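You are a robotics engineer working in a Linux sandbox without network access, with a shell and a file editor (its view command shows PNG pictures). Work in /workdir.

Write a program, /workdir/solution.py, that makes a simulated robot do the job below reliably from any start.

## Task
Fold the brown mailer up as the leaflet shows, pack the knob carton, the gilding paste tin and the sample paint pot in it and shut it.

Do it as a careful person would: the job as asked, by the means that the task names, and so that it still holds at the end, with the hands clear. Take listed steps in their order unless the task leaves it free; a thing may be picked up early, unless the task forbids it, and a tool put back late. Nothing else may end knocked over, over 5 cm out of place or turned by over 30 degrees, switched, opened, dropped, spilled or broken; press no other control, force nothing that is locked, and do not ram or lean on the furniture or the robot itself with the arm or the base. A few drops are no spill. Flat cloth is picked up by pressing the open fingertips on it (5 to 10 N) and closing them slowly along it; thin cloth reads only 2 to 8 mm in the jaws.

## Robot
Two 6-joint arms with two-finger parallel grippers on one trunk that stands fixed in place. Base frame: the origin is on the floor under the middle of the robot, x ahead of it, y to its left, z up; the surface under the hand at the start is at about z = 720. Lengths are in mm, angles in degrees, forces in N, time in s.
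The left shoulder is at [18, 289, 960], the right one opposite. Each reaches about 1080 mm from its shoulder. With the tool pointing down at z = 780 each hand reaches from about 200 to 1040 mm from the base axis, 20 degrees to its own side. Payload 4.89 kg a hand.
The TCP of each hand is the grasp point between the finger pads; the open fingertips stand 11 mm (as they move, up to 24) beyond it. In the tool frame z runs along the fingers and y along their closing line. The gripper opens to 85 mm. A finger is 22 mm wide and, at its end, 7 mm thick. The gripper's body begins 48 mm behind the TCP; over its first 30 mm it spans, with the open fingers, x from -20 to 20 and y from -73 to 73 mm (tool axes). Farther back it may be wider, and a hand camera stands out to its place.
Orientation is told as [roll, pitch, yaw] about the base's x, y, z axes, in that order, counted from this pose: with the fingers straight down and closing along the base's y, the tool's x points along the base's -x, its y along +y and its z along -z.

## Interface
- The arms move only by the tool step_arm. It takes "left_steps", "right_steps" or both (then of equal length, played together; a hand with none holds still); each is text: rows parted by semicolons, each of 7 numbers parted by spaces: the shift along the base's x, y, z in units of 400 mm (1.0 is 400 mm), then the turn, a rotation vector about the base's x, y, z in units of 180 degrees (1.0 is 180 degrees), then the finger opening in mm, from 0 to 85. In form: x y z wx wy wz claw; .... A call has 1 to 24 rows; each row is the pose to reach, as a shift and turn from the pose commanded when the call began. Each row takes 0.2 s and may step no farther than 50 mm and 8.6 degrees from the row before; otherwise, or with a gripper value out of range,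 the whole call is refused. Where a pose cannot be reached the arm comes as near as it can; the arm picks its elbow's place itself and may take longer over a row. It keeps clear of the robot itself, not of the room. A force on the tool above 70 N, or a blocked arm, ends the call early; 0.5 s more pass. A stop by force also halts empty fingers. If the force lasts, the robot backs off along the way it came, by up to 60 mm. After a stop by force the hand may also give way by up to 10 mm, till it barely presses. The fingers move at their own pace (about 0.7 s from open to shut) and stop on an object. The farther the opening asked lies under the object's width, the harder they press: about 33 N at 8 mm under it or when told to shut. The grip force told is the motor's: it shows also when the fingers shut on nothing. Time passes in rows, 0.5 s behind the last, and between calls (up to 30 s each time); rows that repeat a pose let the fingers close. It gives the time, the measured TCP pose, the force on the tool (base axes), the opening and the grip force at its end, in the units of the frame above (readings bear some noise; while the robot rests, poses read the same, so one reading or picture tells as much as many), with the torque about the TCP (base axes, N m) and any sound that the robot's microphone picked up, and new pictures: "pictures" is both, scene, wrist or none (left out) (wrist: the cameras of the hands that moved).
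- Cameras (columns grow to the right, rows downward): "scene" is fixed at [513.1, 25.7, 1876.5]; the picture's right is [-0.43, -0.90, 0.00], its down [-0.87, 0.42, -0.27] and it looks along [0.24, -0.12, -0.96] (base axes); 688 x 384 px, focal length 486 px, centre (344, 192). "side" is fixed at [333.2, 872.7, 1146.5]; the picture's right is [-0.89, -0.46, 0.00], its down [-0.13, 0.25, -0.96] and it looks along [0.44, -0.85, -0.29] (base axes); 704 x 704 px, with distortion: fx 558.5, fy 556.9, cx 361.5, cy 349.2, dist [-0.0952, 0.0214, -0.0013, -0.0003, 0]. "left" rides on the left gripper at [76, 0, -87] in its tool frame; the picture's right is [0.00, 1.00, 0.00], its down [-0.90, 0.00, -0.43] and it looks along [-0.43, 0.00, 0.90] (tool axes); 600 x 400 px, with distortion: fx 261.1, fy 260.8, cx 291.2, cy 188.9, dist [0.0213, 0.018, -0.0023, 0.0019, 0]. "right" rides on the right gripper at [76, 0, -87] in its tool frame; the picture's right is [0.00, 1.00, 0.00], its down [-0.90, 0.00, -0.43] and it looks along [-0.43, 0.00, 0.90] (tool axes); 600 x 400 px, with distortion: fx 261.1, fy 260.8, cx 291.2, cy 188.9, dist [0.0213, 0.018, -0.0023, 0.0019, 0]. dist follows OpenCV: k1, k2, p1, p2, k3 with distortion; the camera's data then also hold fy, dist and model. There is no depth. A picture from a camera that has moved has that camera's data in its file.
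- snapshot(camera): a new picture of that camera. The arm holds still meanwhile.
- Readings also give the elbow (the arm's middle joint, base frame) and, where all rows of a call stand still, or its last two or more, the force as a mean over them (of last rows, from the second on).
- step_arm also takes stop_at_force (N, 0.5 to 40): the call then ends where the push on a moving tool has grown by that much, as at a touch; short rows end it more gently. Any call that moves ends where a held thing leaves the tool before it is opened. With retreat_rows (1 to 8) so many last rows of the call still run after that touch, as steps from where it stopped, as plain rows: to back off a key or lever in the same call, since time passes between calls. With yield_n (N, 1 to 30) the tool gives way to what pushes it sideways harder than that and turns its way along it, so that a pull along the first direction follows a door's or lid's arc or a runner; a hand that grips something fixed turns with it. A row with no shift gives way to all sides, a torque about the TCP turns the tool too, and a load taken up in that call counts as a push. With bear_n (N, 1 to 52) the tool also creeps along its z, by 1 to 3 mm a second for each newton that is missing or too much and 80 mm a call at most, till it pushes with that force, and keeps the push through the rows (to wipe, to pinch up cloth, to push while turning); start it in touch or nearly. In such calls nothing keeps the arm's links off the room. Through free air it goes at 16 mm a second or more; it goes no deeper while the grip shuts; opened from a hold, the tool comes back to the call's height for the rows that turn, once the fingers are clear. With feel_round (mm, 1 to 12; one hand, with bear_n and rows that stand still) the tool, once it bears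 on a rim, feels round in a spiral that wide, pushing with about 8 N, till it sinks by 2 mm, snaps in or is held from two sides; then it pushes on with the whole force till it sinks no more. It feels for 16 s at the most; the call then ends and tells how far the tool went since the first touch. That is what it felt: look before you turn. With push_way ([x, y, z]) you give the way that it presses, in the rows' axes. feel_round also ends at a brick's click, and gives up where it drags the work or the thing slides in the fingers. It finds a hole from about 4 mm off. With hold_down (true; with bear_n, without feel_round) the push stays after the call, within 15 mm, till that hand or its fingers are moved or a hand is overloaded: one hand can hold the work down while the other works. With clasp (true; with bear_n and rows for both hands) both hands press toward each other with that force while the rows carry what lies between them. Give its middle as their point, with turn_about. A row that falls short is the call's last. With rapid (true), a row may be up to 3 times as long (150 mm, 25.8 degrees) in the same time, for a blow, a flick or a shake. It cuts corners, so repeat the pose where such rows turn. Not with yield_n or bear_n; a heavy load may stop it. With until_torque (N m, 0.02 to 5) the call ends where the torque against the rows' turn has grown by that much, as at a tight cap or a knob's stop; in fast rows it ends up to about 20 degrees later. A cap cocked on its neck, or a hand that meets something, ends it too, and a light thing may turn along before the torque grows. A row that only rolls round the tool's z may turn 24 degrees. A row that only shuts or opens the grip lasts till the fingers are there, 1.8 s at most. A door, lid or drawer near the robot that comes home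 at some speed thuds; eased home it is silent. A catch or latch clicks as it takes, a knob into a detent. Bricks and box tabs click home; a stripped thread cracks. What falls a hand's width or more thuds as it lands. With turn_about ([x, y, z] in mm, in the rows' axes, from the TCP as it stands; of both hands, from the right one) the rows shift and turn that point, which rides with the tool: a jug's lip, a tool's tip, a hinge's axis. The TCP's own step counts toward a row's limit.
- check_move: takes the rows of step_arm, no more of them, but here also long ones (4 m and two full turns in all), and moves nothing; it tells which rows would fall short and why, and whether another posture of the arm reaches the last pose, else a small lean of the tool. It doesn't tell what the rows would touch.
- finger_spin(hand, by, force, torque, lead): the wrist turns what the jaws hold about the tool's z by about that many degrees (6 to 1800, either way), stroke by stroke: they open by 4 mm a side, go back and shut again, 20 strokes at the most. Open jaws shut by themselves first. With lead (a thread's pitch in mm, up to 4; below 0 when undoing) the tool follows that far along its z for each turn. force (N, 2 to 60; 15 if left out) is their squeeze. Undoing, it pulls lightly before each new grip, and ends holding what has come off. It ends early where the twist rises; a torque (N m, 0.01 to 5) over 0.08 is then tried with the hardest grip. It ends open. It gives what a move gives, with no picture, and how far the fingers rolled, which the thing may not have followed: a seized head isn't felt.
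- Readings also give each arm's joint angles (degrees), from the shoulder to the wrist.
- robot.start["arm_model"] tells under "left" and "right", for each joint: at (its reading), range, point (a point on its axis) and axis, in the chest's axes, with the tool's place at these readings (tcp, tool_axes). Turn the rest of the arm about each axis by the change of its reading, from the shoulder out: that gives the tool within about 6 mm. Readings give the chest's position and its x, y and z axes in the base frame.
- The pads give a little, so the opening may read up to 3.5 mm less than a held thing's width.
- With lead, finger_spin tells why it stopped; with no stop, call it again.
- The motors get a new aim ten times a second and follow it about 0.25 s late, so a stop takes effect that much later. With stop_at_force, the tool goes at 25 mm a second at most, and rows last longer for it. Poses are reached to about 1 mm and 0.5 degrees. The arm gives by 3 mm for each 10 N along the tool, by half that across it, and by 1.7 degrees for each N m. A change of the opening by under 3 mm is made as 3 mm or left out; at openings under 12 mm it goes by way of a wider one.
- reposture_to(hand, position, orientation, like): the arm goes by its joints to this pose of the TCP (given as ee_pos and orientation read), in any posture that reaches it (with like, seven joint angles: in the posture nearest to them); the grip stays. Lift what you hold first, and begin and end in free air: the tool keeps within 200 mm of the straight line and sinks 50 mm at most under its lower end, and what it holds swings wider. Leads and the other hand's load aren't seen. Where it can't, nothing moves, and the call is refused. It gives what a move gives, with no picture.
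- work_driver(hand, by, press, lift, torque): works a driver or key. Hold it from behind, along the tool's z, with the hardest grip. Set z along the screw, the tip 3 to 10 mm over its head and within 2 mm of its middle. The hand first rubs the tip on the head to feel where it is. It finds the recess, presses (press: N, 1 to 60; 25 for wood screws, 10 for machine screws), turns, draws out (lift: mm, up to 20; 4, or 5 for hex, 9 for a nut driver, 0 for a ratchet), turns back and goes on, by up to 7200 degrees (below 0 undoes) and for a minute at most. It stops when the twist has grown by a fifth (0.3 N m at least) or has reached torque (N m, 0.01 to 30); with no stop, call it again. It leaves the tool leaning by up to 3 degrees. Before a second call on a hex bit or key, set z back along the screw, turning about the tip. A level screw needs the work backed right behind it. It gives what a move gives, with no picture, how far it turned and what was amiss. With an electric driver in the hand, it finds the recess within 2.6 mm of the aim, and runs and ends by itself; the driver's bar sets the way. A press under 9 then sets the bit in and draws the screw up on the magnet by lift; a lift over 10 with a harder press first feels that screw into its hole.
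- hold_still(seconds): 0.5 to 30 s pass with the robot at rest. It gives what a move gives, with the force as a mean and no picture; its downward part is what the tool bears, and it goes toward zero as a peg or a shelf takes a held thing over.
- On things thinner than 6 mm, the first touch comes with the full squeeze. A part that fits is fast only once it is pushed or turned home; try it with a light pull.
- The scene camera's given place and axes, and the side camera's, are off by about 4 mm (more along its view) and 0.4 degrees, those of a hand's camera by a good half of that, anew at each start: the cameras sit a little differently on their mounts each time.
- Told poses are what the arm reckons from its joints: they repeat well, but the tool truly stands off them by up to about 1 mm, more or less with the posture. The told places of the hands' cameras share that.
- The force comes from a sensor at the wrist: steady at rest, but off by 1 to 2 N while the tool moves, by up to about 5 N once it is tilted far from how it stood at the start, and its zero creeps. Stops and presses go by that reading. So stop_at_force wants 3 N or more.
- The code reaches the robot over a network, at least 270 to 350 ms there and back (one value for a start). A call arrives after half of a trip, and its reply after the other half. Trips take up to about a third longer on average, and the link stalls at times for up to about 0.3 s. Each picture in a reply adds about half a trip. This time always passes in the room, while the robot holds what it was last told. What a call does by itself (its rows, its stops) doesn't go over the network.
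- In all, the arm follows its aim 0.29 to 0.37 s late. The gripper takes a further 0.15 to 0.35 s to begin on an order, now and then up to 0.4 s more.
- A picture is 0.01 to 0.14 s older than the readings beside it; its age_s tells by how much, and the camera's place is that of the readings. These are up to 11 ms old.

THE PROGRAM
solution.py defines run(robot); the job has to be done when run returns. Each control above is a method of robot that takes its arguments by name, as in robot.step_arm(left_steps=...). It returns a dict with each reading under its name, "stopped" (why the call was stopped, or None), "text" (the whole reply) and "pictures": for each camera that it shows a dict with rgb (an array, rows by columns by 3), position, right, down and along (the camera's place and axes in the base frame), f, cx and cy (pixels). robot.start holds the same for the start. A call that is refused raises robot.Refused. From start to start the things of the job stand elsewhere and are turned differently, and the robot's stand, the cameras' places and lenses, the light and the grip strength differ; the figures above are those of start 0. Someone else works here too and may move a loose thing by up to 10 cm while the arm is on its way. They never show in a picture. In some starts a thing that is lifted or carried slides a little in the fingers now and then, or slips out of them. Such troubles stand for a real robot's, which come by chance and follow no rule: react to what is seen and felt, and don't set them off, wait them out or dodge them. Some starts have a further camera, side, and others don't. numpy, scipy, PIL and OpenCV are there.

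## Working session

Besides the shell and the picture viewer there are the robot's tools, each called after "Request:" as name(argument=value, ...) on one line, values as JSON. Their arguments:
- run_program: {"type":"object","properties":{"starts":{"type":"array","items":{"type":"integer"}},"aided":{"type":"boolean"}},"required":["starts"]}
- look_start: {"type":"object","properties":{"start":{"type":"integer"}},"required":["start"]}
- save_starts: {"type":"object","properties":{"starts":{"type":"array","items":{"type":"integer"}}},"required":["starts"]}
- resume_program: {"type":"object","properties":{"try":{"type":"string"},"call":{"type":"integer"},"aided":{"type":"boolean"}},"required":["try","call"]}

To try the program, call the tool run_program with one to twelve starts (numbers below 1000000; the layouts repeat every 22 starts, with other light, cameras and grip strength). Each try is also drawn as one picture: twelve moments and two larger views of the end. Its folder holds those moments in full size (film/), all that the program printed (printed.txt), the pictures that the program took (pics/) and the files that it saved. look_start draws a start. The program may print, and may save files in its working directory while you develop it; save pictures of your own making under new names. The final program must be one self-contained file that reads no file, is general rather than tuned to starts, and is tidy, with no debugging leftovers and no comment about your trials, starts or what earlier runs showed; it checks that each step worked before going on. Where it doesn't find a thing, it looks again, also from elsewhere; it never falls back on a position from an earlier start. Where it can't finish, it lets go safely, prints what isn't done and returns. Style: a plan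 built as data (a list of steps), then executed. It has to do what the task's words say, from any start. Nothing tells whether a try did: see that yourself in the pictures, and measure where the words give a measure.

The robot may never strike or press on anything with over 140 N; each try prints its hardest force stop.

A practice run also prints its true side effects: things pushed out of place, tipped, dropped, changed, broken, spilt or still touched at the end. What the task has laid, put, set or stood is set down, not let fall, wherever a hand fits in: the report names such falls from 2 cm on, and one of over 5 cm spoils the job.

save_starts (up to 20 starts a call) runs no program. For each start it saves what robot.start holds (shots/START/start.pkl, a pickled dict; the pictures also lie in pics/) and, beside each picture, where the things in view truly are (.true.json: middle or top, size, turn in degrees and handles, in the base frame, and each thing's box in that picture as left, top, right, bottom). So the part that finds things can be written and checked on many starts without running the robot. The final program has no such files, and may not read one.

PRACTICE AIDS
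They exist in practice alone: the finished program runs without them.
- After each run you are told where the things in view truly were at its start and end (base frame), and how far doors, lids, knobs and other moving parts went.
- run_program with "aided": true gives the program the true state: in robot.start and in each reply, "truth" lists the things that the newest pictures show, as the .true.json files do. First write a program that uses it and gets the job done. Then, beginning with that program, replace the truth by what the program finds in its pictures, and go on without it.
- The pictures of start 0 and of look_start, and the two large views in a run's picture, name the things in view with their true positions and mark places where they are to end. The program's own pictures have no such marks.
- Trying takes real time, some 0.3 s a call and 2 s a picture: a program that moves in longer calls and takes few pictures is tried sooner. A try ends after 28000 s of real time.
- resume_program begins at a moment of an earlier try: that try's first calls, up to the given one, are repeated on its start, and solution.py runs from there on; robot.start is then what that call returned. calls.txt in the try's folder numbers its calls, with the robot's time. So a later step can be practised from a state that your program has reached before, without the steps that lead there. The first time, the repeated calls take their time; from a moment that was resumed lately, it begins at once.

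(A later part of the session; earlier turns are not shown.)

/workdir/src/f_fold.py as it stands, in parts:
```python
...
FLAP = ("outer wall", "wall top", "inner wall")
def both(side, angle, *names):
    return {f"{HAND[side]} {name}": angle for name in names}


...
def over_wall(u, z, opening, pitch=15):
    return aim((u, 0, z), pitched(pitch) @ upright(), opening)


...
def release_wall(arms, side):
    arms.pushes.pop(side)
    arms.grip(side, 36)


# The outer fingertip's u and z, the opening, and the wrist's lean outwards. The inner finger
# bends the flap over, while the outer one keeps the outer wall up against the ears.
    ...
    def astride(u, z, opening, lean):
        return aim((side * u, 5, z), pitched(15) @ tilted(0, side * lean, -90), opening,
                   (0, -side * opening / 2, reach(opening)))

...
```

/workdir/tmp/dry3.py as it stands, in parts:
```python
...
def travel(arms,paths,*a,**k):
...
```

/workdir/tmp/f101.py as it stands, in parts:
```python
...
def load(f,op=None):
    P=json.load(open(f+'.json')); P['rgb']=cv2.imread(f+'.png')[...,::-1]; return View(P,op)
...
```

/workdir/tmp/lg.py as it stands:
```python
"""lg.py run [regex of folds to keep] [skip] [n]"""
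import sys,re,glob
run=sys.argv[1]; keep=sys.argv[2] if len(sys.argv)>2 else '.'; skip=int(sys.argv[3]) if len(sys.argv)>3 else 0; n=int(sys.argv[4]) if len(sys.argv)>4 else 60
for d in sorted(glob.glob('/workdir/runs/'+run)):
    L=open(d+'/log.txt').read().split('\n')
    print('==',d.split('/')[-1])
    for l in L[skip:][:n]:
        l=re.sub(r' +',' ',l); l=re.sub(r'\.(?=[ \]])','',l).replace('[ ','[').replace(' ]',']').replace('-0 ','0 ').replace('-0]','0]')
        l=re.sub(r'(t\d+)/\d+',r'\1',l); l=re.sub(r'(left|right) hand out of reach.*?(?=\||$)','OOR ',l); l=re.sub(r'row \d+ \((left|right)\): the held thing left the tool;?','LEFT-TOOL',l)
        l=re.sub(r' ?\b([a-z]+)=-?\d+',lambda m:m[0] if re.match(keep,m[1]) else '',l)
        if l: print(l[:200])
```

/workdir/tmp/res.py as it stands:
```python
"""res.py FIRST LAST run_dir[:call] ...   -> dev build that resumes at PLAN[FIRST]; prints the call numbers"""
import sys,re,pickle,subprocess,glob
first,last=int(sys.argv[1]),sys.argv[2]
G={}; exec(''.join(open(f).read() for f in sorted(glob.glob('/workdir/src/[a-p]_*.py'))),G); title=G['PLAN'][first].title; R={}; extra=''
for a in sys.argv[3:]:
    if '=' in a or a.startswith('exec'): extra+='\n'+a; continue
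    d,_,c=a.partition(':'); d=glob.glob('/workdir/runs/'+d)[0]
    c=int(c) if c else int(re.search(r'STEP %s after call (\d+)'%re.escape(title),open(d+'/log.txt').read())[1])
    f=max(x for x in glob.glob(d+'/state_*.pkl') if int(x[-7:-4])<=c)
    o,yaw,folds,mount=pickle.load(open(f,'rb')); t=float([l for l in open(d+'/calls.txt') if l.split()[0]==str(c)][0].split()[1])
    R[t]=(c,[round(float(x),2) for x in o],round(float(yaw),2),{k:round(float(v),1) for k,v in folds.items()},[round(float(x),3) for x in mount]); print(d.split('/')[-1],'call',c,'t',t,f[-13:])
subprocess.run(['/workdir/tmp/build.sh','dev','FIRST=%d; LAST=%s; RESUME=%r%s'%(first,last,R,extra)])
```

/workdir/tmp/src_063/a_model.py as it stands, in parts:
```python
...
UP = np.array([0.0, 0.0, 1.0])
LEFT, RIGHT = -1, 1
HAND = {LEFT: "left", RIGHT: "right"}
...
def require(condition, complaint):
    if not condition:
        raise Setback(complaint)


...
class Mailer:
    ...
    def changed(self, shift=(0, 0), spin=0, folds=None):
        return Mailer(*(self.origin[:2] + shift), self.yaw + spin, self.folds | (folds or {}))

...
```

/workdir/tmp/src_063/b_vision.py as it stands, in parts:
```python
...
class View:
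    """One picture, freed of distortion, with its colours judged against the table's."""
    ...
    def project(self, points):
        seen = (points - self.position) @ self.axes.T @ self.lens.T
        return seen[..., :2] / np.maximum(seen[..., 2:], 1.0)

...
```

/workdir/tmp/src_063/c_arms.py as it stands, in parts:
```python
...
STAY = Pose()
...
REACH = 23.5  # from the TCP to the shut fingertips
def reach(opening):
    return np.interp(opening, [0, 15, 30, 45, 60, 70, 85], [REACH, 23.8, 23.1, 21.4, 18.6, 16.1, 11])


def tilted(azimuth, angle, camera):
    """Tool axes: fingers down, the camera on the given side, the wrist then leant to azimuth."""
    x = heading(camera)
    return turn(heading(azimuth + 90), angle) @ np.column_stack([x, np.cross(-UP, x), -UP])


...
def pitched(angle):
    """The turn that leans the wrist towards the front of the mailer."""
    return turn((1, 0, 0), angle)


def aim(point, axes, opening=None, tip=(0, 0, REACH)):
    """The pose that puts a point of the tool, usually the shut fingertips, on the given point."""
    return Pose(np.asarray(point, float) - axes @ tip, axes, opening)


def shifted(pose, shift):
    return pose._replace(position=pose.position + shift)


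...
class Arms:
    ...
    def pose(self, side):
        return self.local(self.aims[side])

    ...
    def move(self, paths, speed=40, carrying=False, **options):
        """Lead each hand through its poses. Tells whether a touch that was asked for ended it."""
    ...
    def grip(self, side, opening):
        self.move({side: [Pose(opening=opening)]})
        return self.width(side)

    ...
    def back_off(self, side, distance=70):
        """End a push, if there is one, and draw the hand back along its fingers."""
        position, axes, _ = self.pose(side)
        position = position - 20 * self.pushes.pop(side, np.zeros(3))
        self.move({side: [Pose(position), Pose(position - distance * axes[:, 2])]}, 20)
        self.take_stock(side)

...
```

Request:
resume_program(try="064_start115", call=130, aided=true)

```text
start 115: the program ran to its end; ended at 383 s after 22 calls; force stops 0; side effects: order box right back ear is still touched; order box left side is still touched; order box right front ear is still touched; order box left inner is still touched; picture: runs/065_start115/film.png
truly, at the start (base frame, mm): brown mailer middle [692.0, -116.0, 721.0], turned -83.0 degrees; knob carton middle [680.0, -465.0, 743.0], turned -98.0 degrees; brown mailer inside top [696.0, -116.0, 723.0], turned -83.0 degrees; gilding paste tin middle [764.0, -477.0, 739.0], turned -98.0 degrees; sample paint pot middle [848.0, -489.0, 745.0], turned -98.0 degrees; brown mailer left front ear middle [595.0, -12.0, 721.0], turned to -0.0 degrees (shut 90.0, open 0.0); brown mailer left outer wall middle [678.0, 6.0, 721.0], turned to -0.0 degrees (shut 90.0, open 0.0); brown mailer left wall top middle [674.0, 38.0, 721.0], turned to 0.0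 degrees (shut 90.0, open 0.0); brown mailer front wall middle [607.0, -126.0, 721.0], turned to 0.0 degrees (shut 90.0, open 0.0); brown mailer left inner wall middle [671.0, 69.0, 721.0], turned to 0.0 degrees (shut 90.0, open 0.0); brown mailer right front ear middle [621.0, -240.0, 721.0], turned to -0.0 degrees (shut 90.0, open 0.0); brown mailer left back ear middle [762.0, 7.0, 721.0], turned to 0.0 degrees (shut 90.0, open 0.0); brown mailer back wall middle [777.0, -106.0, 721.0], turned to -0.0 degrees (shut 90.0, open 0.0); brown mailer right inner wall middle [713.0, -302.0, 721.0], turned to 0.0 degrees (shut 90.0, open 0.0); brown mailer right wall top middle [710.0, -270.0, 721.0], turned to 0.0 degrees (shut 90.0, open 0.0); brown mailer right outer wall middle [706.0, -238.0, 721.0], turned to -0.0 degrees (shut 90.0, open 0.0)
truly, at the end (base frame, mm): brown mailer middle [535.0, 11.0, 721.0], turned -89.0 degrees; knob carton middle [680.0, -465.0, 743.0], turned -98.0 degrees; brown mailer inside top [539.0, 11.0, 723.0], turned -89.0 degrees; gilding paste tin middle [764.0, -477.0, 739.0], turned -98.0 degrees; sample paint pot middle [848.0, -489.0, 745.0], turned -98.0 degrees; brown mailer left inner wall middle [534.0, 76.0, 798.0], turned to 52.2 degrees (shut 90.0, open 0.0); brown mailer left wall top middle [534.0, 103.0, 783.0], turned to 12.8 degrees (shut 90.0, open 0.0); brown mailer right back ear middle [567.0, -77.0, 748.0], turned to 93.9 degrees (shut 90.0, open 0.0); brown mailer left outer wall middle [534.0, 104.0, 751.0], turned to 90.4 degrees (shut 90.0, open 0.0); brown mailer right outer wall middle [537.0, -103.0, 742.0], turned to 45.7 degrees (shut 90.0, open 0.0); brown mailer right front ear middle [506.0, -78.0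, 748.0], turned to 92.2 degrees (shut 90.0, open 0.0); brown mailer right wall top middle [537.0, -125.0, 766.0], turned to -0.0 degrees (shut 90.0, open 0.0); brown mailer left front ear middle [504.0, 100.0, 748.0], turned to 90.0 degrees (shut 90.0, open 0.0); brown mailer left back ear middle [565.0, 101.0, 748.0], turned to 90.1 degrees (shut 90.0, open 0.0); brown mailer right inner wall middle [538.0, -139.0, 794.0], turned to 19.7 degrees (shut 90.0, open 0.0); brown mailer left lid wing middle [591.0, 115.0, 835.0], turned to -4.5 degrees (shut 90.0, open 0.0)
truly, parts that move: brown mailer left front ear turns from 90 (shut) to 0 (open) degrees: -0 at the start, -0 to 163.2 on the way, 90 at the end; brown mailer left outer wall turns from 90 (shut) to 0 (open) degrees: -0 at the start, -0 to 92.9 on the way, 90.4 at the end; brown mailer left wall top turns from 90 (shut) to 0 (open) degrees: 0 at the start, -1.2 to 12.8 on the way, 12.8 at the end; brown mailer front wall turns from 90 (shut) to 0 (open) degrees: 0 at the start, 0 to 131.2 on the way, 92.4 at the end; brown mailer left inner wall turns from 90 (shut) to 0 (open) degrees: 0 at the start, 0 to 52.2 on the way, 52.2 at the end; brown mailer right front ear turns from 90 (shut) to 0 (open) degrees: -0 at the start, -0 to 164.6 on the way, 92.2 at the end; brown mailer left back ear turns from 90 (shut) to 0 (open) degrees: 0 at the start, -1.4 to 162.7 on the way, 90.1 at the end; brown mailer back wall turns from 90 (shut) to 0 (open) degrees: -0 at the start, -0 to 92.4 on the way, 92.3 at the end
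The mailer is folded, packed and shut.
sim 382 real 521 calls 152
```

```bash
cd /workdir; python3 tmp/lg.py 065_start115 '^(low|lwt|liw)$' 3 30 | grep -v snapshot | sed 's/ [LR][FB]:[0-9]*//g'; ls runs/065_start115/pics | grep side.png; python3 - <<'E'
import sys,glob,json,numpy as np,cv2
G={}; exec(''.join(open(f).read() for f in sorted(glob.glob('/workdir/src/[a-p]_*.py'))),G); globals().update(G)
fs=sorted(glob.glob('runs/065_start115/pics/*_side.png'))[-8:]; out=[]
for f in fs:
    P=json.load(open(f[:-4]+'.json')); im=cv2.imread(f); P['rgb']=im[...,::-1]; v=View(P)
    x,y=v.project(np.array([535,110,800.])).astype(int)
    out.append(cv2.resize(im[y-70:y+70,x-70:x+70],None,fx=2.2,fy=2.2,interpolation=cv2.INTER_CUBIC))
cv2.imwrite('tmp/m.png',np.vstack([np.hstack(out[:4]),np.hstack(out[4:])]))
E
```

```text
== 065_start115
133 t360 r [87.3 2.1 61] F[1 -1 28] w25.0/3 | [-0.6 0] 0.1 liw=20
134 t363 l [-224.6 -3.2 52.8] F[-1 1 0] w48.3/0 | [-0.7 0] -0.0 low=44 liw=20
135 t365 l [-179.5 -4.1 61.1] F[-2 1 0] w48.3/0 | [-0.9 0] -0.0 low=52 liw=21
137 t367 l [-157.1 -3.1 64.3] F[-2 1 0] w48.3/0 | [-0.9 0] -0.0 low=67 liw=23
139 t369 l [-134.9 -3.5 67.2] F[-3 0 -1] w48.3/0 | [-0.9 0] -0.0 low=85 liw=23
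141 t371 l [-112.6 -3.2 75.4] F[-4 1 1] w49.6/0 | [-0.9 0] -0.0 low=90 lwt=6 liw=30
143 t373 l [-95.6 -2.8 78.4] F[-6 0 0] w50.9/0 | [-0.9 0] -0.0 low=90 lwt=6 liw=32
145 t375 l [-91.7 -2.9 78.4] F[-7 0 2] w50.9/1 | [-0.9 0] -0.0 low=90 lwt=7 liw=40
147 t377 l [-87.6 -2.9 77.2] F[-8 0 1] w51.2/2 | [-0.9 0] -0.0 low=90 lwt=9 liw=44
149 t380 l [-84.2 -2.3 75.6] F[-9 -1 2] w51.5/4 | [-0.5 0] -0.0 low=90 lwt=10 liw=46
151 t382 l [-81.2 -1.5 74] F[-10 -1 3] w51.2/3 | [-0.5 0] -0.0 low=90 lwt=13 liw=52
172_side.png
174_side.png
176_side.png
178_side.png
180_side.png
183_side.png
185_side.png
187_side.png
189_side.png
```

View /workdir/tmp/m.png

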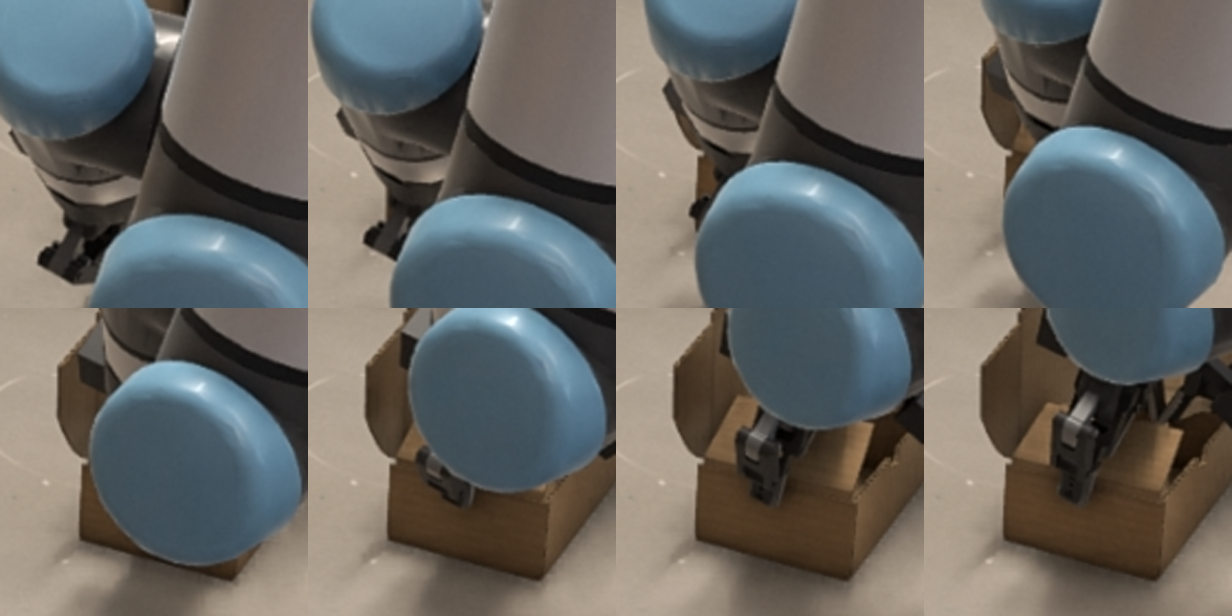

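```bash
cd /workdir && python3 - <<'E'
s=open('src/f_fold.py').read()
i=s.index("# The outer fingertip's u and z, the opening")
s=s[:i]+'''def astride(side, u, z, opening, lean):
    """The outer fingertip at u and z, the fingers closing across a side wall."""
    return aim((side * u, 0, z), pitched(15) @ tilted(0, side * lean, -90), opening,
               (0, -side * opening / 2, reach(opening)))


# The shut fingertips' way under a raised flap, and then over it: u, z, and the lean outwards.
UNDER_FLAP = [(200, 18, 26), (185, 28, 34), (160, 36, 42), (135, 44, 45), (112, 51, 40), (96, 52, 30)]
OVER_FLAP = [(107, 52, 25), (103, 68, 18), (100, 75, 10), (89, 73, 3), (86, 68, 0), (83, 62, 0),
             (82, 58, 0), (78, 62, 0), (68, 64, 0), (68, 64, 0), (85, 75, 5), (150, 80, 25)]


def bend_flap(job, side):
    """Push a raised flap up against the ears, and crease it over their tops."""
    def under_flap(u, z, lean):
        azimuth = 90 - 90 * side
        return aim((side * u, 0, z), pitched(15 * (u < 120)) @ tilted(azimuth, lean, azimuth), 0,
                   (-11, 0, REACH))

    arms = job.arms
    arms.travel({side: [under_flap(230, 90, 18), under_flap(*UNDER_FLAP[0])]})
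    arms.move({side: [under_flap(*row) for row in UNDER_FLAP]}, 14)
    arms.move({side: [astride(side, u, z, 0, lean) for u, z, lean in OVER_FLAP]}, 8)
    job.mailer = job.mailer.changed(folds=dict(zip(both(side, 0, *FLAP), (50, 45, 35))))


# The outer fingertip's u and z, the opening, and the lean outwards. That finger keeps the outer
# wall up against the ears, while the inner one rolls the flap over and down.
RAISE = [(185, 29, 48, 48), (135, 36, 48, 48), (112, 44, 48, 48), (97, 47, 48, 46), (97, 47, 48, 30),
         (97, 46, 48, 15)]
ROLL = [(98, 45, 48, 3), (98, 38, 44, 0), (98, 27, 36, 0), (97, 17, 30, 0), (96, 13, 24, 0),
        (95, 13, 17, 0)]


def roll_wall(job, side):
    """Roll the flap over the ears, pinch it, and stroke it down until its tabs click in."""
    def press_ears(depth):
        if side == LEFT:
            arms.move({RIGHT: [shifted(on_ears, -depth * UP), STAY]}, 4)

    def pinched(opening):
        arms.move({side: [astride(side, 95, 13, opening, 0)] * 4 + [astride(side, 90, 13, 0, 0)]}, 8)
        return arms.grip(side, 0) < 12

    arms, clicks = job.arms, job.arms.clicks
    on_ears = (hold_ears if side == LEFT else hold_wall)(arms, -side)
    if job.mailer.folds[f"{HAND[side]} wall top"] < 25:
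        bend_flap(job, side)
    beside = astride(side, *RAISE[0])
    arms.travel({side: [shifted(beside, (side * 30, 0, 50)), beside]})
    arms.move({side: [astride(side, *row) for row in RAISE]}, 12)
    press_ears(6)
    arms.move({side: [pose for row in ROLL for pose in (astride(side, *row), STAY, STAY)]}, 8)
    require(any(map(pinched, (11, 26, 26))), "the inner wall has not come down")
    for depth in (16, 5, 4):
        if arms.clicks == clicks:
            arms.move({side: [shifted(arms.pose(side), -depth * UP), STAY]}, 3)
    arms.grip(side, 40)
    arms.travel({side: [over_wall(side * 90, 85, 40), over_wall(side * 90, 75, 0, 12),
                        STAY, STAY, over_wall(side * 90, 70, 0, 12)]})
    arms.move({side: [over_wall(side * 90, 50, 0, 12), STAY]}, 4)
    arms.back_off(side, 50)
    press_ears(-10)
    if side == RIGHT:
        release_wall(arms, LEFT)
    arms.back_off(-side)
    require(arms.clicks > clicks, "the tabs have not clicked in")
    job.mailer = job.mailer.changed(folds=both(side, 90, *FLAP, "front ear", "back ear"))
'''
open('src/f_fold.py','w').write(s)
E
python3 tmp/dry3.py 8 | cut -c1-220 | grep -v "low': 7[01]" | head -12; python3 tmp/res.py 8 10 064_start115 "TRIES=2"
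```

```text
roll the left wall in t=5 n=2
!!! call 9 {'gap': 19}
   travel 20 {(-1, 'low'): (-4, [-90, -6, 43], [-5, 28, 12]), (-1, 'liw'): (-6, [-90, -6, 43], [-8, 28, -22])}
roll the right wall in t=76 n=27
   travel 44 {(1, 'row'): (-4, [90, -6, 43], [-5, -28, 12]), (1, 'riw'): (-6, [90, -6, 43], [-8, -28, -22])}
pack the knob carton t=135 n=51
pack the gilding paste tin t=171 n=65
pack the sample paint pot t=205 n=79
fold the lid's wings and tuck t=239 n=93
   travel 107 {(1, 'rlw'): (-2, [144, 58, 161], [8, 4, 21])}
shut the lid t=301 n=116
344.4 130
1404 solution.py
064_start115 call 130 t 346.9 state_130.pkl
```

Request:
resume_program(try="064_start115", call=130, aided=true)

```text
start 115: the program ran to its end; ended at 542 s after 72 calls; force stops 2, the hardest at 144 N; side effects: none; picture: runs/066_start115/film.png
truly, at the start (base frame, mm): brown mailer middle [692.0, -116.0, 721.0], turned -83.0 degrees; knob carton middle [680.0, -465.0, 743.0], turned -98.0 degrees; brown mailer inside top [696.0, -116.0, 723.0], turned -83.0 degrees; gilding paste tin middle [764.0, -477.0, 739.0], turned -98.0 degrees; sample paint pot middle [848.0, -489.0, 745.0], turned -98.0 degrees; brown mailer left front ear middle [595.0, -12.0, 721.0], turned to -0.0 degrees (shut 90.0, open 0.0); brown mailer left outer wall middle [678.0, 6.0, 721.0], turned to -0.0 degrees (shut 90.0, open 0.0); brown mailer left wall top middle [674.0, 38.0, 721.0], turned to 0.0 degrees (shut 90.0, open 0.0); brown mailer front wall middle [607.0, -126.0, 721.0], turned to 0.0 degrees (shut 90.0, open 0.0); brown mailer left inner wall middle [671.0, 69.0, 721.0], turned to 0.0 degrees (shut 90.0, open 0.0); brown mailer right front ear middle [621.0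, -240.0, 721.0], turned to -0.0 degrees (shut 90.0, open 0.0); brown mailer left back ear middle [762.0, 7.0, 721.0], turned to 0.0 degrees (shut 90.0, open 0.0); brown mailer back wall middle [777.0, -106.0, 721.0], turned to -0.0 degrees (shut 90.0, open 0.0); brown mailer right inner wall middle [713.0, -302.0, 721.0], turned to 0.0 degrees (shut 90.0, open 0.0); brown mailer right wall top middle [710.0, -270.0, 721.0], turned to 0.0 degrees (shut 90.0, open 0.0); brown mailer right outer wall middle [706.0, -238.0, 721.0], turned to -0.0 degrees (shut 90.0, open 0.0)
truly, at the end (base frame, mm): brown mailer middle [540.0, 7.0, 721.0], turned -89.0 degrees; knob carton middle [680.0, -465.0, 743.0], turned -98.0 degrees; brown mailer inside top [544.0, 7.0, 723.0], turned -89.0 degrees; gilding paste tin middle [764.0, -477.0, 739.0], turned -98.0 degrees; sample paint pot middle [848.0, -489.0, 745.0], turned -98.0 degrees; brown mailer right lid wing middle [598.0, -95.0, 835.0], turned to -0.8 degrees (shut 90.0, open 0.0); brown mailer left lid wing middle [595.0, 111.0, 835.0], turned to -1.4 degrees (shut 90.0, open 0.0); brown mailer right wall top middle [541.0, -83.0, 780.0], turned to 86.3 degrees (shut 90.0, open 0.0); brown mailer left wall top middle [539.0, 97.0, 780.0], turned to 86.1 degrees (shut 90.0, open 0.0); brown mailer right outer wall middle [542.0, -87.0, 751.0], turned to 89.5 degrees (shut 90.0, open 0.0); brown mailer left outer wall middle [538.0, 100.0, 751.0], turned to 89.5 degrees (shut 90.0, open 0.0); brown mailer right front ear middle [510.0, -84.0, 749.0], turned to 89.5 degrees (shut 90.0, open 0.0); brown mailer left front ear middle [507.0, 96.0, 749.0], turned to 89.5 degrees (shut 90.0, open 0.0); brown mailer right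 inner wall middle [541.0, -80.0, 751.0], turned to 93.0 degrees (shut 90.0, open 0.0); brown mailer left inner wall middle [539.0, 93.0, 751.0], turned to 93.2 degrees (shut 90.0, open 0.0); brown mailer right back ear middle [573.0, -83.0, 749.0], turned to 89.5 degrees (shut 90.0, open 0.0)
truly, parts that move: brown mailer left front ear turns from 90 (shut) to 0 (open) degrees: -0 at the start, -0 to 90.3 on the way, 89.5 at the end; brown mailer left outer wall turns from 90 (shut) to 0 (open) degrees: -0 at the start, -0 to 90.5 on the way, 89.5 at the end; brown mailer left wall top turns from 90 (shut) to 0 (open) degrees: 0 at the start, -0.4 to 88.5 on the way, 86.1 at the end; brown mailer front wall turns from 90 (shut) to 0 (open) degrees: 0 at the start, 0 to 92.4 on the way, 90.3 at the end; brown mailer left inner wall turns from 90 (shut) to 0 (open) degrees: 0 at the start, 0 to 110.9 on the way, 93.2 at the end; brown mailer right front ear turns from 90 (shut) to 0 (open) degrees: -0 at the start, -0 to 92.4 on the way, 89.5 at the end; brown mailer left back ear turns from 90 (shut) to 0 (open) degrees: 0 at the start, 0 to 90.9 on the way, 89.5 at the end; brown mailer back wall turns from 90 (shut) to 0 (open) degrees: -0 at the start, -0 to 92.4 on the way, 90.6 at the end
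roll the left wall in
roll the right wall in
  setback: a hand was stopped: stopped in row 1 (right hand): the force on the tool passed its limit at 144 N (the readings are from after the stop); the commanded pose is now the measured one
  check failed: the wall is not locked
roll the right wall in
  setback: a hand was stopped: stopped in row 1 (right hand): the force on the tool passed its limit at 114 N (the readings are from after the stop); the commanded pose is now the measured one
  check failed: the wall is not locked
Giving up (2 tries did not do it). Not done: roll the right wall in.
sim 542 real 280 calls 202
```

```bash
cd /workdir && ls && wc -l src/*.py && python3 tmp/lg.py 066_start115 '^(low|lwt|liw|row|rwt|riw)$' 0 90 | cut -c1-220
```

```text
log.txt
pics
runs
shots
solution.py
src
start0
tmp
  155 src/a_model.py
  232 src/b_vision.py
  185 src/c_arms.py
   62 src/d_job.py
  128 src/e_place.py
  270 src/f_fold.py
   90 src/g_pack.py
  108 src/h_shut.py
   88 src/p_plan.py
 1318 total
== 066_start115
STEP roll the left wall in after call 130
## roll the left wall in
131 t350 r [94.5 0.2 80.7] F[0 0 1] w84.8/0 | [-0.6 0] 0.1 liw=20 row=46 riw=20 RF:64 RB:57
132 t356 r [87.7 2 68.2] F[1 0 8] w24.3/0 | [-0.6 0] 0.1 liw=20 row=46 riw=20 RB:90 RF:89
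133 t359 r [87.3 2.2 61] F[1 -1 27] w25.0/3 | [-0.6 0] 0.1 liw=20 row=46 riw=20 RB:92 RF:91
134 t364 l [-220.4 -0.5 34.6] F[-1 1 0] w0.0/36 | [-0.7 0] -0.0 low=44 liw=20 row=46 riw=20 RB:92 RF:91
135 t367 l [-118.5 -3.9 67.4] F[-6 2 -1] w0.0/35 | [-0.9 -0.4] 0.3 low=88 liw=20 row=46 riw=20 RB:92 RF:91 LF:91 LB:90
136 t374 l [-73.9 -6.1 89] F[-3 0 5] w0.0/36 | [-0.9 0] -0.0 low=90 lwt=56 liw=38 row=45 riw=20 RB:92 RF:91 LF:91 LB:91
137 t378 l [-160.1 -5.5 101.1] F[-1 1 -1] w0.0/36 | [-0.9 0] -0.0 low=90 lwt=39 liw=26 row=44 riw=20 RB:92 RF:91 LF:91
138 t380 l [-184.5 -8.4 59.6] F[-1 1 0] w48.6/0 | [-0.8 0] -0.1 low=90 lwt=37 row=44 riw=20 RB:92 RF:91 LF:91 LB:91
139 t385 l [-79.7 -7.3 73.7] F[-2 0 3] w48.6/0 | [-0.9 0] -0.0 low=90 lwt=49 liw=51 row=44 riw=20 RB:92 RF:91 LF:91 LB:91
140 t386 r [87.6 1 61.9] F[0 1 7] w22.7/0 | [-0.9 0] -0.0 low=90 lwt=51 liw=51 row=42 riw=20 RB:92 RF:90 LF:90 LB:91
141 t392 l [-86.2 -6.2 35.8] F[1 0 0] w17.3/1 | [0.8 -0.1] -0.0 low=89 lwt=72 liw=99 row=42 riw=20 LF:90 LB:90 RB:91 RF:89
142 t394 l [-90.4 -5.7 35.6] F[-2 0 0] w9.3/33 | [0.1 -0.1] -0.7 low=90 lwt=69 liw=111 row=42 riw=20 LF:89 LB:91 RB:90 RF:90
143 t395 l [-90.4 -5.8 35.6] F[-2 0 0] w9.3/34 | [0.1 -0.4] -0.3 low=90 lwt=69 liw=111 row=42 riw=20 LF:90 LB:90 RB:90 RF:90
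144 t398 l [-90.3 -5.9 35.4] F[-7 -8 38] w9.3/33 | [0.5 -0.4] -0.3 low=90 lwt=69 liw=111 row=42 riw=20 LF:90 LB:90 RB:90 RF:90
145 t399 l [-90.1 -5.9 34.3] F[-8 -10 47] w9.3/33 | [0.5 -0.1] -0.7 low=90 lwt=70 liw=110 row=42 riw=20 LF:89 LB:91 RB:90 RF:90
146 t401 l [-89.9 -5.3 31.6] F[-9 -9 47] w9.3/34 | [0.5 -0.1] -0.7 low=90 lwt=77 liw=104 row=42 riw=20 LF:89 LB:90 RB:90 RF:90
147 t404 l [-89.9 -5.2 31.4] F[-1 0 0] w40.0/0 | [0.5 0.3] -0.7 low=90 lwt=77 liw=102 row=42 riw=20 LF:90 LB:90 RB:90 RF:90
148 t406 l [-90.2 -4.8 92.9] F[0 0 0] w0.0/34 | [0.5 0.3] -0.7 low=90 lwt=77 liw=102 row=42 riw=20 RB:90 RF:90 LF:90 LB:90
149 t408 l [-88.7 -4.7 85.7] F[0 -6 28] w0.0/35 heard: click, click | [0.5 0.3] -0.7 low=90 lwt=88 liw=92 row=42 riw=20 RB:90 RF:90 LF:90 LB:90
150 t410 l [-89.9 -14.9 122.3] F[-1 0 0] w0.0/34 | [0.1 -0.4] -0.3 low=90 lwt=88 liw=92 row=42 riw=20 RB:90 RF:90 LF:90
151 t412 r [87.8 0.1 73.4] F[1 0 0] w20.8/0 LEFT-TOOL | [0.1 -0.4] -0.3 low=90 lwt=88 liw=92 row=42 riw=20 RB:90 RF:90 LF:90
152 t413 r [88.1 -0.2 75.1] F[0 0 0] w20.8/0 | [0.1 -0.4] -0.3 low=90 lwt=88 liw=92 row=42 riw=20 RB:90 RF:90 LF:90
153 t415 r [88.6 -12.5 144.3] F[0 0 0] w20.8/0 | [0.1 -0.1] 0.0 low=90 lwt=88 liw=92 riw=20 LF:90 LB:90 RF:89
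154 t420 l [-259.8 -39.9 169.8] F[-1 0 0] w0.0/35 r [259.5 -40.6 169.9] F[0 1 0] w0.0/36 | [0.1 -0.4] -0.3 low=90 lwt=88 liw=92 row=42 riw=20 RF:90 LF:90 RB:90
155 t423 r [-0.6 -20.2 249.4] F[0 0 0] w0.0/36 | [0.1 -0.1] -0.3 low=90 lwt=88 liw=92 LF:90 LB:90
156 snapshot right
157 t426 r [259.9 -40.4 169] F[0 0 0] w0.0/36 | [-0.9 0.9] -0.1 low=90 lwt=88 liw=92 row=42 riw=20 RF:90 LF:90 RB:90
 LOOK look c157 [534.2 9.4] -89.2 share 0.91 low=89 lwt=88 liw=90 row=43 rwt=9 riw=9
 TRUE err [1 -1.1] 0.09 low=90 lwt=88 liw=92
STEP roll the right wall in after call 157
## roll the right wall in
158 t429 l [-89.7 -7.1 47] F[-1 0 0] w35.8/0 | [-1 1.1] -0.1 low=90 lwt=88 liw=92 riw=20 LF:90 LB:90
159 t431 l [-89.7 -7.1 47] F[-1 0 0] w9.6/45 | [0.8 1.1] -0.1 low=90 lwt=88 liw=93 riw=20 LF:90 LB:90
160 t433 l [-89.5 -6.8 46.8] F[-2 -6 22] w9.6/44 | [0.8 1.4] 0.0 low=90 lwt=88 liw=93 riw=20 LF:90 LB:89
161 t437 r [219.8 -0.3 35.1] F[0 0 0] w0.0/36 | [1.3 2.2] 0.2 low=90 lwt=88 liw=93 row=42 riw=20 LF:89 LB:90
162 t441 r [117.6 -3.8 66.7] F[2 1 0] w0.0/34 | [1.1 2.2] 0.2 low=90 lwt=88 liw=93 row=90 riw=20 LF:89 LB:90 RF:89 RB:90
163 t447 r [72.9 -6 87.1] F[2 0 4] w0.0/36 | [1.1 2.5] 0.2 low=90 lwt=88 liw=92 row=90 rwt=66 riw=31 LF:90 LB:90 RF:90 RB:90
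164 t451 r [159.9 -5.4 101] F[0 0 1] w0.0/36 | [1.1 2.5] 0.2 low=90 lwt=88 liw=92 row=50 rwt=35 riw=24 LF:90 LB:90 RF:90
165 t453 r [184.8 -8.1 59.7] F[1 -1 0] w48.3/0 | [1 2.4] 0.1 low=90 lwt=88 liw=92 row=50 rwt=35 riw=24 LF:90 LB:90 RF:90
166 t458 r [79.6 -6.5 71.3] F[0 -1 2] w48.3/1 | [1.1 2.5] 0.2 low=90 lwt=88 liw=92 row=90 rwt=64 riw=38 LF:90 LB:90 RF:90 RB:90
167 t464 r [85.9 -5.5 39.7] F[0 -2 11] w22.4/27 | [1.1 2.5] 0.2 low=90 lwt=88 liw=92 row=89 rwt=89 riw=74 RF:90 LF:90 LB:90 RB:90
168 t466 r [91 -5.5 39.8] F[4 -2 13] w9.3/44 | [1.1 2.5] 0.2 low=90 lwt=88 liw=92 row=90 rwt=72 riw=108 RF:90 LF:90 LB:89 RB:90
169 t467 r [90.9 -5.5 39.7] F[5 -2 14] w9.3/45 | [1.1 2.5] 0.2 low=90 lwt=88 liw=92 row=90 rwt=73 riw=108 RF:90 LF:90 LB:89 RB:90
170 t469 r [90.8 -5.6 39.3] F[10 -9 48] w9.3/45 | [1.1 2.5] 0.2 low=90 lwt=88 liw=92 row=90 rwt=74 riw=106 RF:90 LF:90 LB:89 RB:90
171 t471 r [91 -5.7 37.7] F[11 -12 58] w9.6/45 heard: click, click | [1.1 2.5] 0.2 low=90 lwt=88 liw=92 row=90 rwt=83 riw=98 RF:90 LF:90 LB:89 RB:90
172 t472 r [89.8 -6.6 26.4] F[-2 -2 5] w33.9/3 row 1 (right): F passed its limit at 144 N ( | [1.5 3.5] 0.2 low=90 lwt=88 liw=92 row=90 rwt=84 riw=96 RF:90 LF:90 LB:90 RB:90
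## setback: a hand was stopped: stopped in row 1 (right hand): the force on the tool passed its limit at 144 N (the readings are from after the stop); the commanded pose is now the measured one
173 t474 l [-89.2 -3.8 39.6] F[0 0 0] w33.9/0 | [1.5 3.5] 0.2 low=90 lwt=87 liw=92 row=90 rwt=84 riw=96 RF:90 LF:90 LB:89 RB:90
174 t478 r [90.4 -6.5 29.9] F[0 0 1] w38.1/0 | [0.8 3.8] -0.1 low=90 lwt=87 liw=92 row=90 rwt=84 riw=96 RF:90 LF:89 LB:90 RB:90
175 t480 l [-89.3 -23.2 127.5] F[-1 0 -1] w33.9/0 | [0.8 3.7] -0.1 low=90 lwt=87 liw=92 row=90 rwt=84 riw=96 RF:90 RB:90 LF:89
176 t482 r [89.5 -25 95.8] F[0 0 0] w38.1/0 | [0.8 3.8] -0.1 low=90 lwt=87 liw=92 row=90 rwt=84 riw=96 RF:90 RB:90 LF:89
177 t485 l [-260 -40.1 169.5] F[0 0 0] w0.0/34 r [260 -40.1 170.3] F[1 0 0] w0.0/37 | [0.8 3.8] -0.1 low=90 lwt=87 liw=92 row=90 rwt=84 riw=96 RF:90 LF:89 RB:90
178 t488 r [-0.3 -20 249.7] F[0 0 -1] w0.0/36 | [0.8 3.5] -0.3 low=90 lwt=87 liw=92 rwt=84 LF:89
179 snapshot right
180 t491 r [260.2 -40.4 169.8] F[-1 0 0] w0.0/36 | [-0.6 1.3] -0.2 low=90 lwt=87 liw=92 row=90 rwt=84 riw=96 LF:89 RF:90 RB:90
 LOOK look c180 [536.7 8.1] -89.2 share 0.97 low=90 lwt=86 liw=90 row=90 rwt=45 riw=35
 TRUE err [0.7 -1.1] 0.23 low=90 lwt=87 liw=92 rwt=84
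## check failed: the wall is not locked
## roll the right wall in
181 t494 l [-89.7 -6.2 46.6] F[-1 0 0] w35.8/0 | [-0.6 1] -0.3 low=90 lwt=87 liw=92 rwt=84 riw=96 LF:89 LB:90
182 t496 l [-90 -6.2 46.2] F[-1 0 0] w9.6/45 | [0.6 0.9] -0.3 low=90 lwt=87 liw=94 rwt=84 riw=96 LF:89 LB:90
183 t498 l [-89.6 -6 45.9] F[-4 -7 24] w9.6/45 | [0.9 1.6] 0.1 low=90 lwt=87 liw=94 rwt=84 riw=96 LF:89 LB:90
184 t500 r [184.9 -9 60.2] F[0 0 0] w48.0/0 | [1.1 1.9] 0.1 low=90 lwt=87 liw=94 row=90 rwt=84 riw=96 LF:90 LB:90 RF:90
185 t505 r [78.9 -6.4 71.8] F[0 0 0] w48.0/0 | [1.1 1.9] 0.1 low=90 lwt=87 liw=93 row=90 rwt=84 riw=96 LF:90 LB:90 RF:90 RB:89
186 t511 r [87 -5.6 35.8] F[2 1 1] w17.6/2 | [1.1 1.9] 0.1 low=90 lwt=87 liw=93 row=90 rwt=84 riw=96 RF:90 LF:90 RB:90 LB:89
187 t513 r [90.9 -5.8 35.6] F[3 -1 1] w9.3/45 | [1.1 1.9] 0.1 low=90 lwt=87 liw=93 row=90 rwt=84 riw=97 RF:89 LF:90 RB:90 LB:89
188 t514 r [91 -5.8 35.7] F[4 1 1] w9.3/45 | [1.1 1.9] 0.1 low=90 lwt=87 liw=93 row=90 rwt=84 riw=97 RF:90 LF:90 RB:90 LB:89
189 t517 r [90.9 -5.5 35.1] F[12 -10 36] w9.3/45 | [1.1 1.9] 0.1 low=90 lwt=87 liw=93 row=90 rwt=84 riw=97 RF:90 LF:90 RB:89 LB:89
190 t518 r [90.8 -5.5 35] F[13 -13 49] w9.3/45 | [1.1 1.9] 0.1 low=90 lwt=87 liw=93 row=90 rwt=84 riw=96 RF:90 LF:90 RB:89 LB:89
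191 t520 r [90.8 -5.5 34.6] F[12 -14 59] w9.3/44 | [1.1 1.9] 0.1 low=90 lwt=87 liw=93 row=90 rwt=86 riw=94 RF:90 LF:90 RB:89 LB:89
192 t522 r [89.7 -6.2 26.6] F[0 0 0] w39.0/2 row 1 (right): F passed its limit at 114 N ( | [1.4 2.9] 0.1 low=90 lwt=87 liw=93 row=90 rwt=86 riw=93 RF:90 LF:90 LB:89 RB:90
## setback: a hand was stopped: stopped in row 1 (right hand): the force on the tool passed its limit at 114 N (the readings are from after the stop); the commanded pose is now the measured one
193 t523 l [-89.9 -3.7 41] F[-1 0 0] w35.2/0 | [1.4 3.2] 0.4 low=90 lwt=86 liw=93 row=90 rwt=86 riw=93 RF:89 LF:90 LB:89 RB:90
194 t525 r [90 -6.3 28.7] F[0 -1 0] w37.8/0 | [1.1 3.2] 0.4 low=90 lwt=86 liw=93 row=90 rwt=86 riw=93 RF:89 LF:90 LB:89 RB:90
195 t527 l [-89.8 -23.3 128.1] F[-1 0 -1] w35.2/0 | [1.1 3.4] 0.4 low=90 lwt=86 liw=93 row=90 rwt=86 riw=93 RF:89 RB:90 LF:90
196 t529 r [89.3 -24.5 94.4] F[0 0 0] w37.8/0 | [1.1 3.2] 0.4 low=90 lwt=86 liw=93 row=90 rwt=86 riw=93 RF:89 RB:90 LF:90
197 t532 l [-259.2 -40.2 170.6] F[0 0 0] w0.0/34 r [259.7 -40.8 170] F[0 0 0] w0.0/36 | [1.1 3.2] 0.4 low=90 lwt=86 liw=93 row=90 rwt=86 riw=93 RF:89 LF:90 RB:90
198 t535 r [-0.3 -20.4 250.2] F[0 0 -1] w0.0/36 | [1.2 3.2] 0.3 low=90 lwt=86 liw=93 rwt=86 LF:90
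199 snapshot right
200 t538 r [259.6 -40.7 170.5] F[0 0 0] w0.0/36 | [-0.5 0.9] 0.4 low=90 lwt=86 liw=93 row=90 rwt=86 riw=93 RF:89 LF:90 RB:90
 LOOK look c200 [539.1 6.5] -89.1 share 0.99 low=90 lwt=84 liw=90 row=90 rwt=45 riw=35
 TRUE err [0.4 -0.8] -0.27 low=90 lwt=86 liw=93 rwt=86
## check failed: the wall is not locked
## Giving up (2 tries did not do it) Not done: roll the right wall in.
201 t540 l [-260.9 -41.7 240.5] F[0 0 -1] w0.0/34 | [-0.5 0.9] 0.4 low=90 lwt=86 liw=93 row=90 rwt=86 riw=93 RF:89 RB:90 LF:90
202 t542 r [259.8 -40.8 240.4] F[0 0 0] w0.0/36 | [-0.5 0.9] 0.4 low=90 lwt=86 liw=93 row=90 rwt=86 riw=93 RF:89 LF:90 RB:90
```

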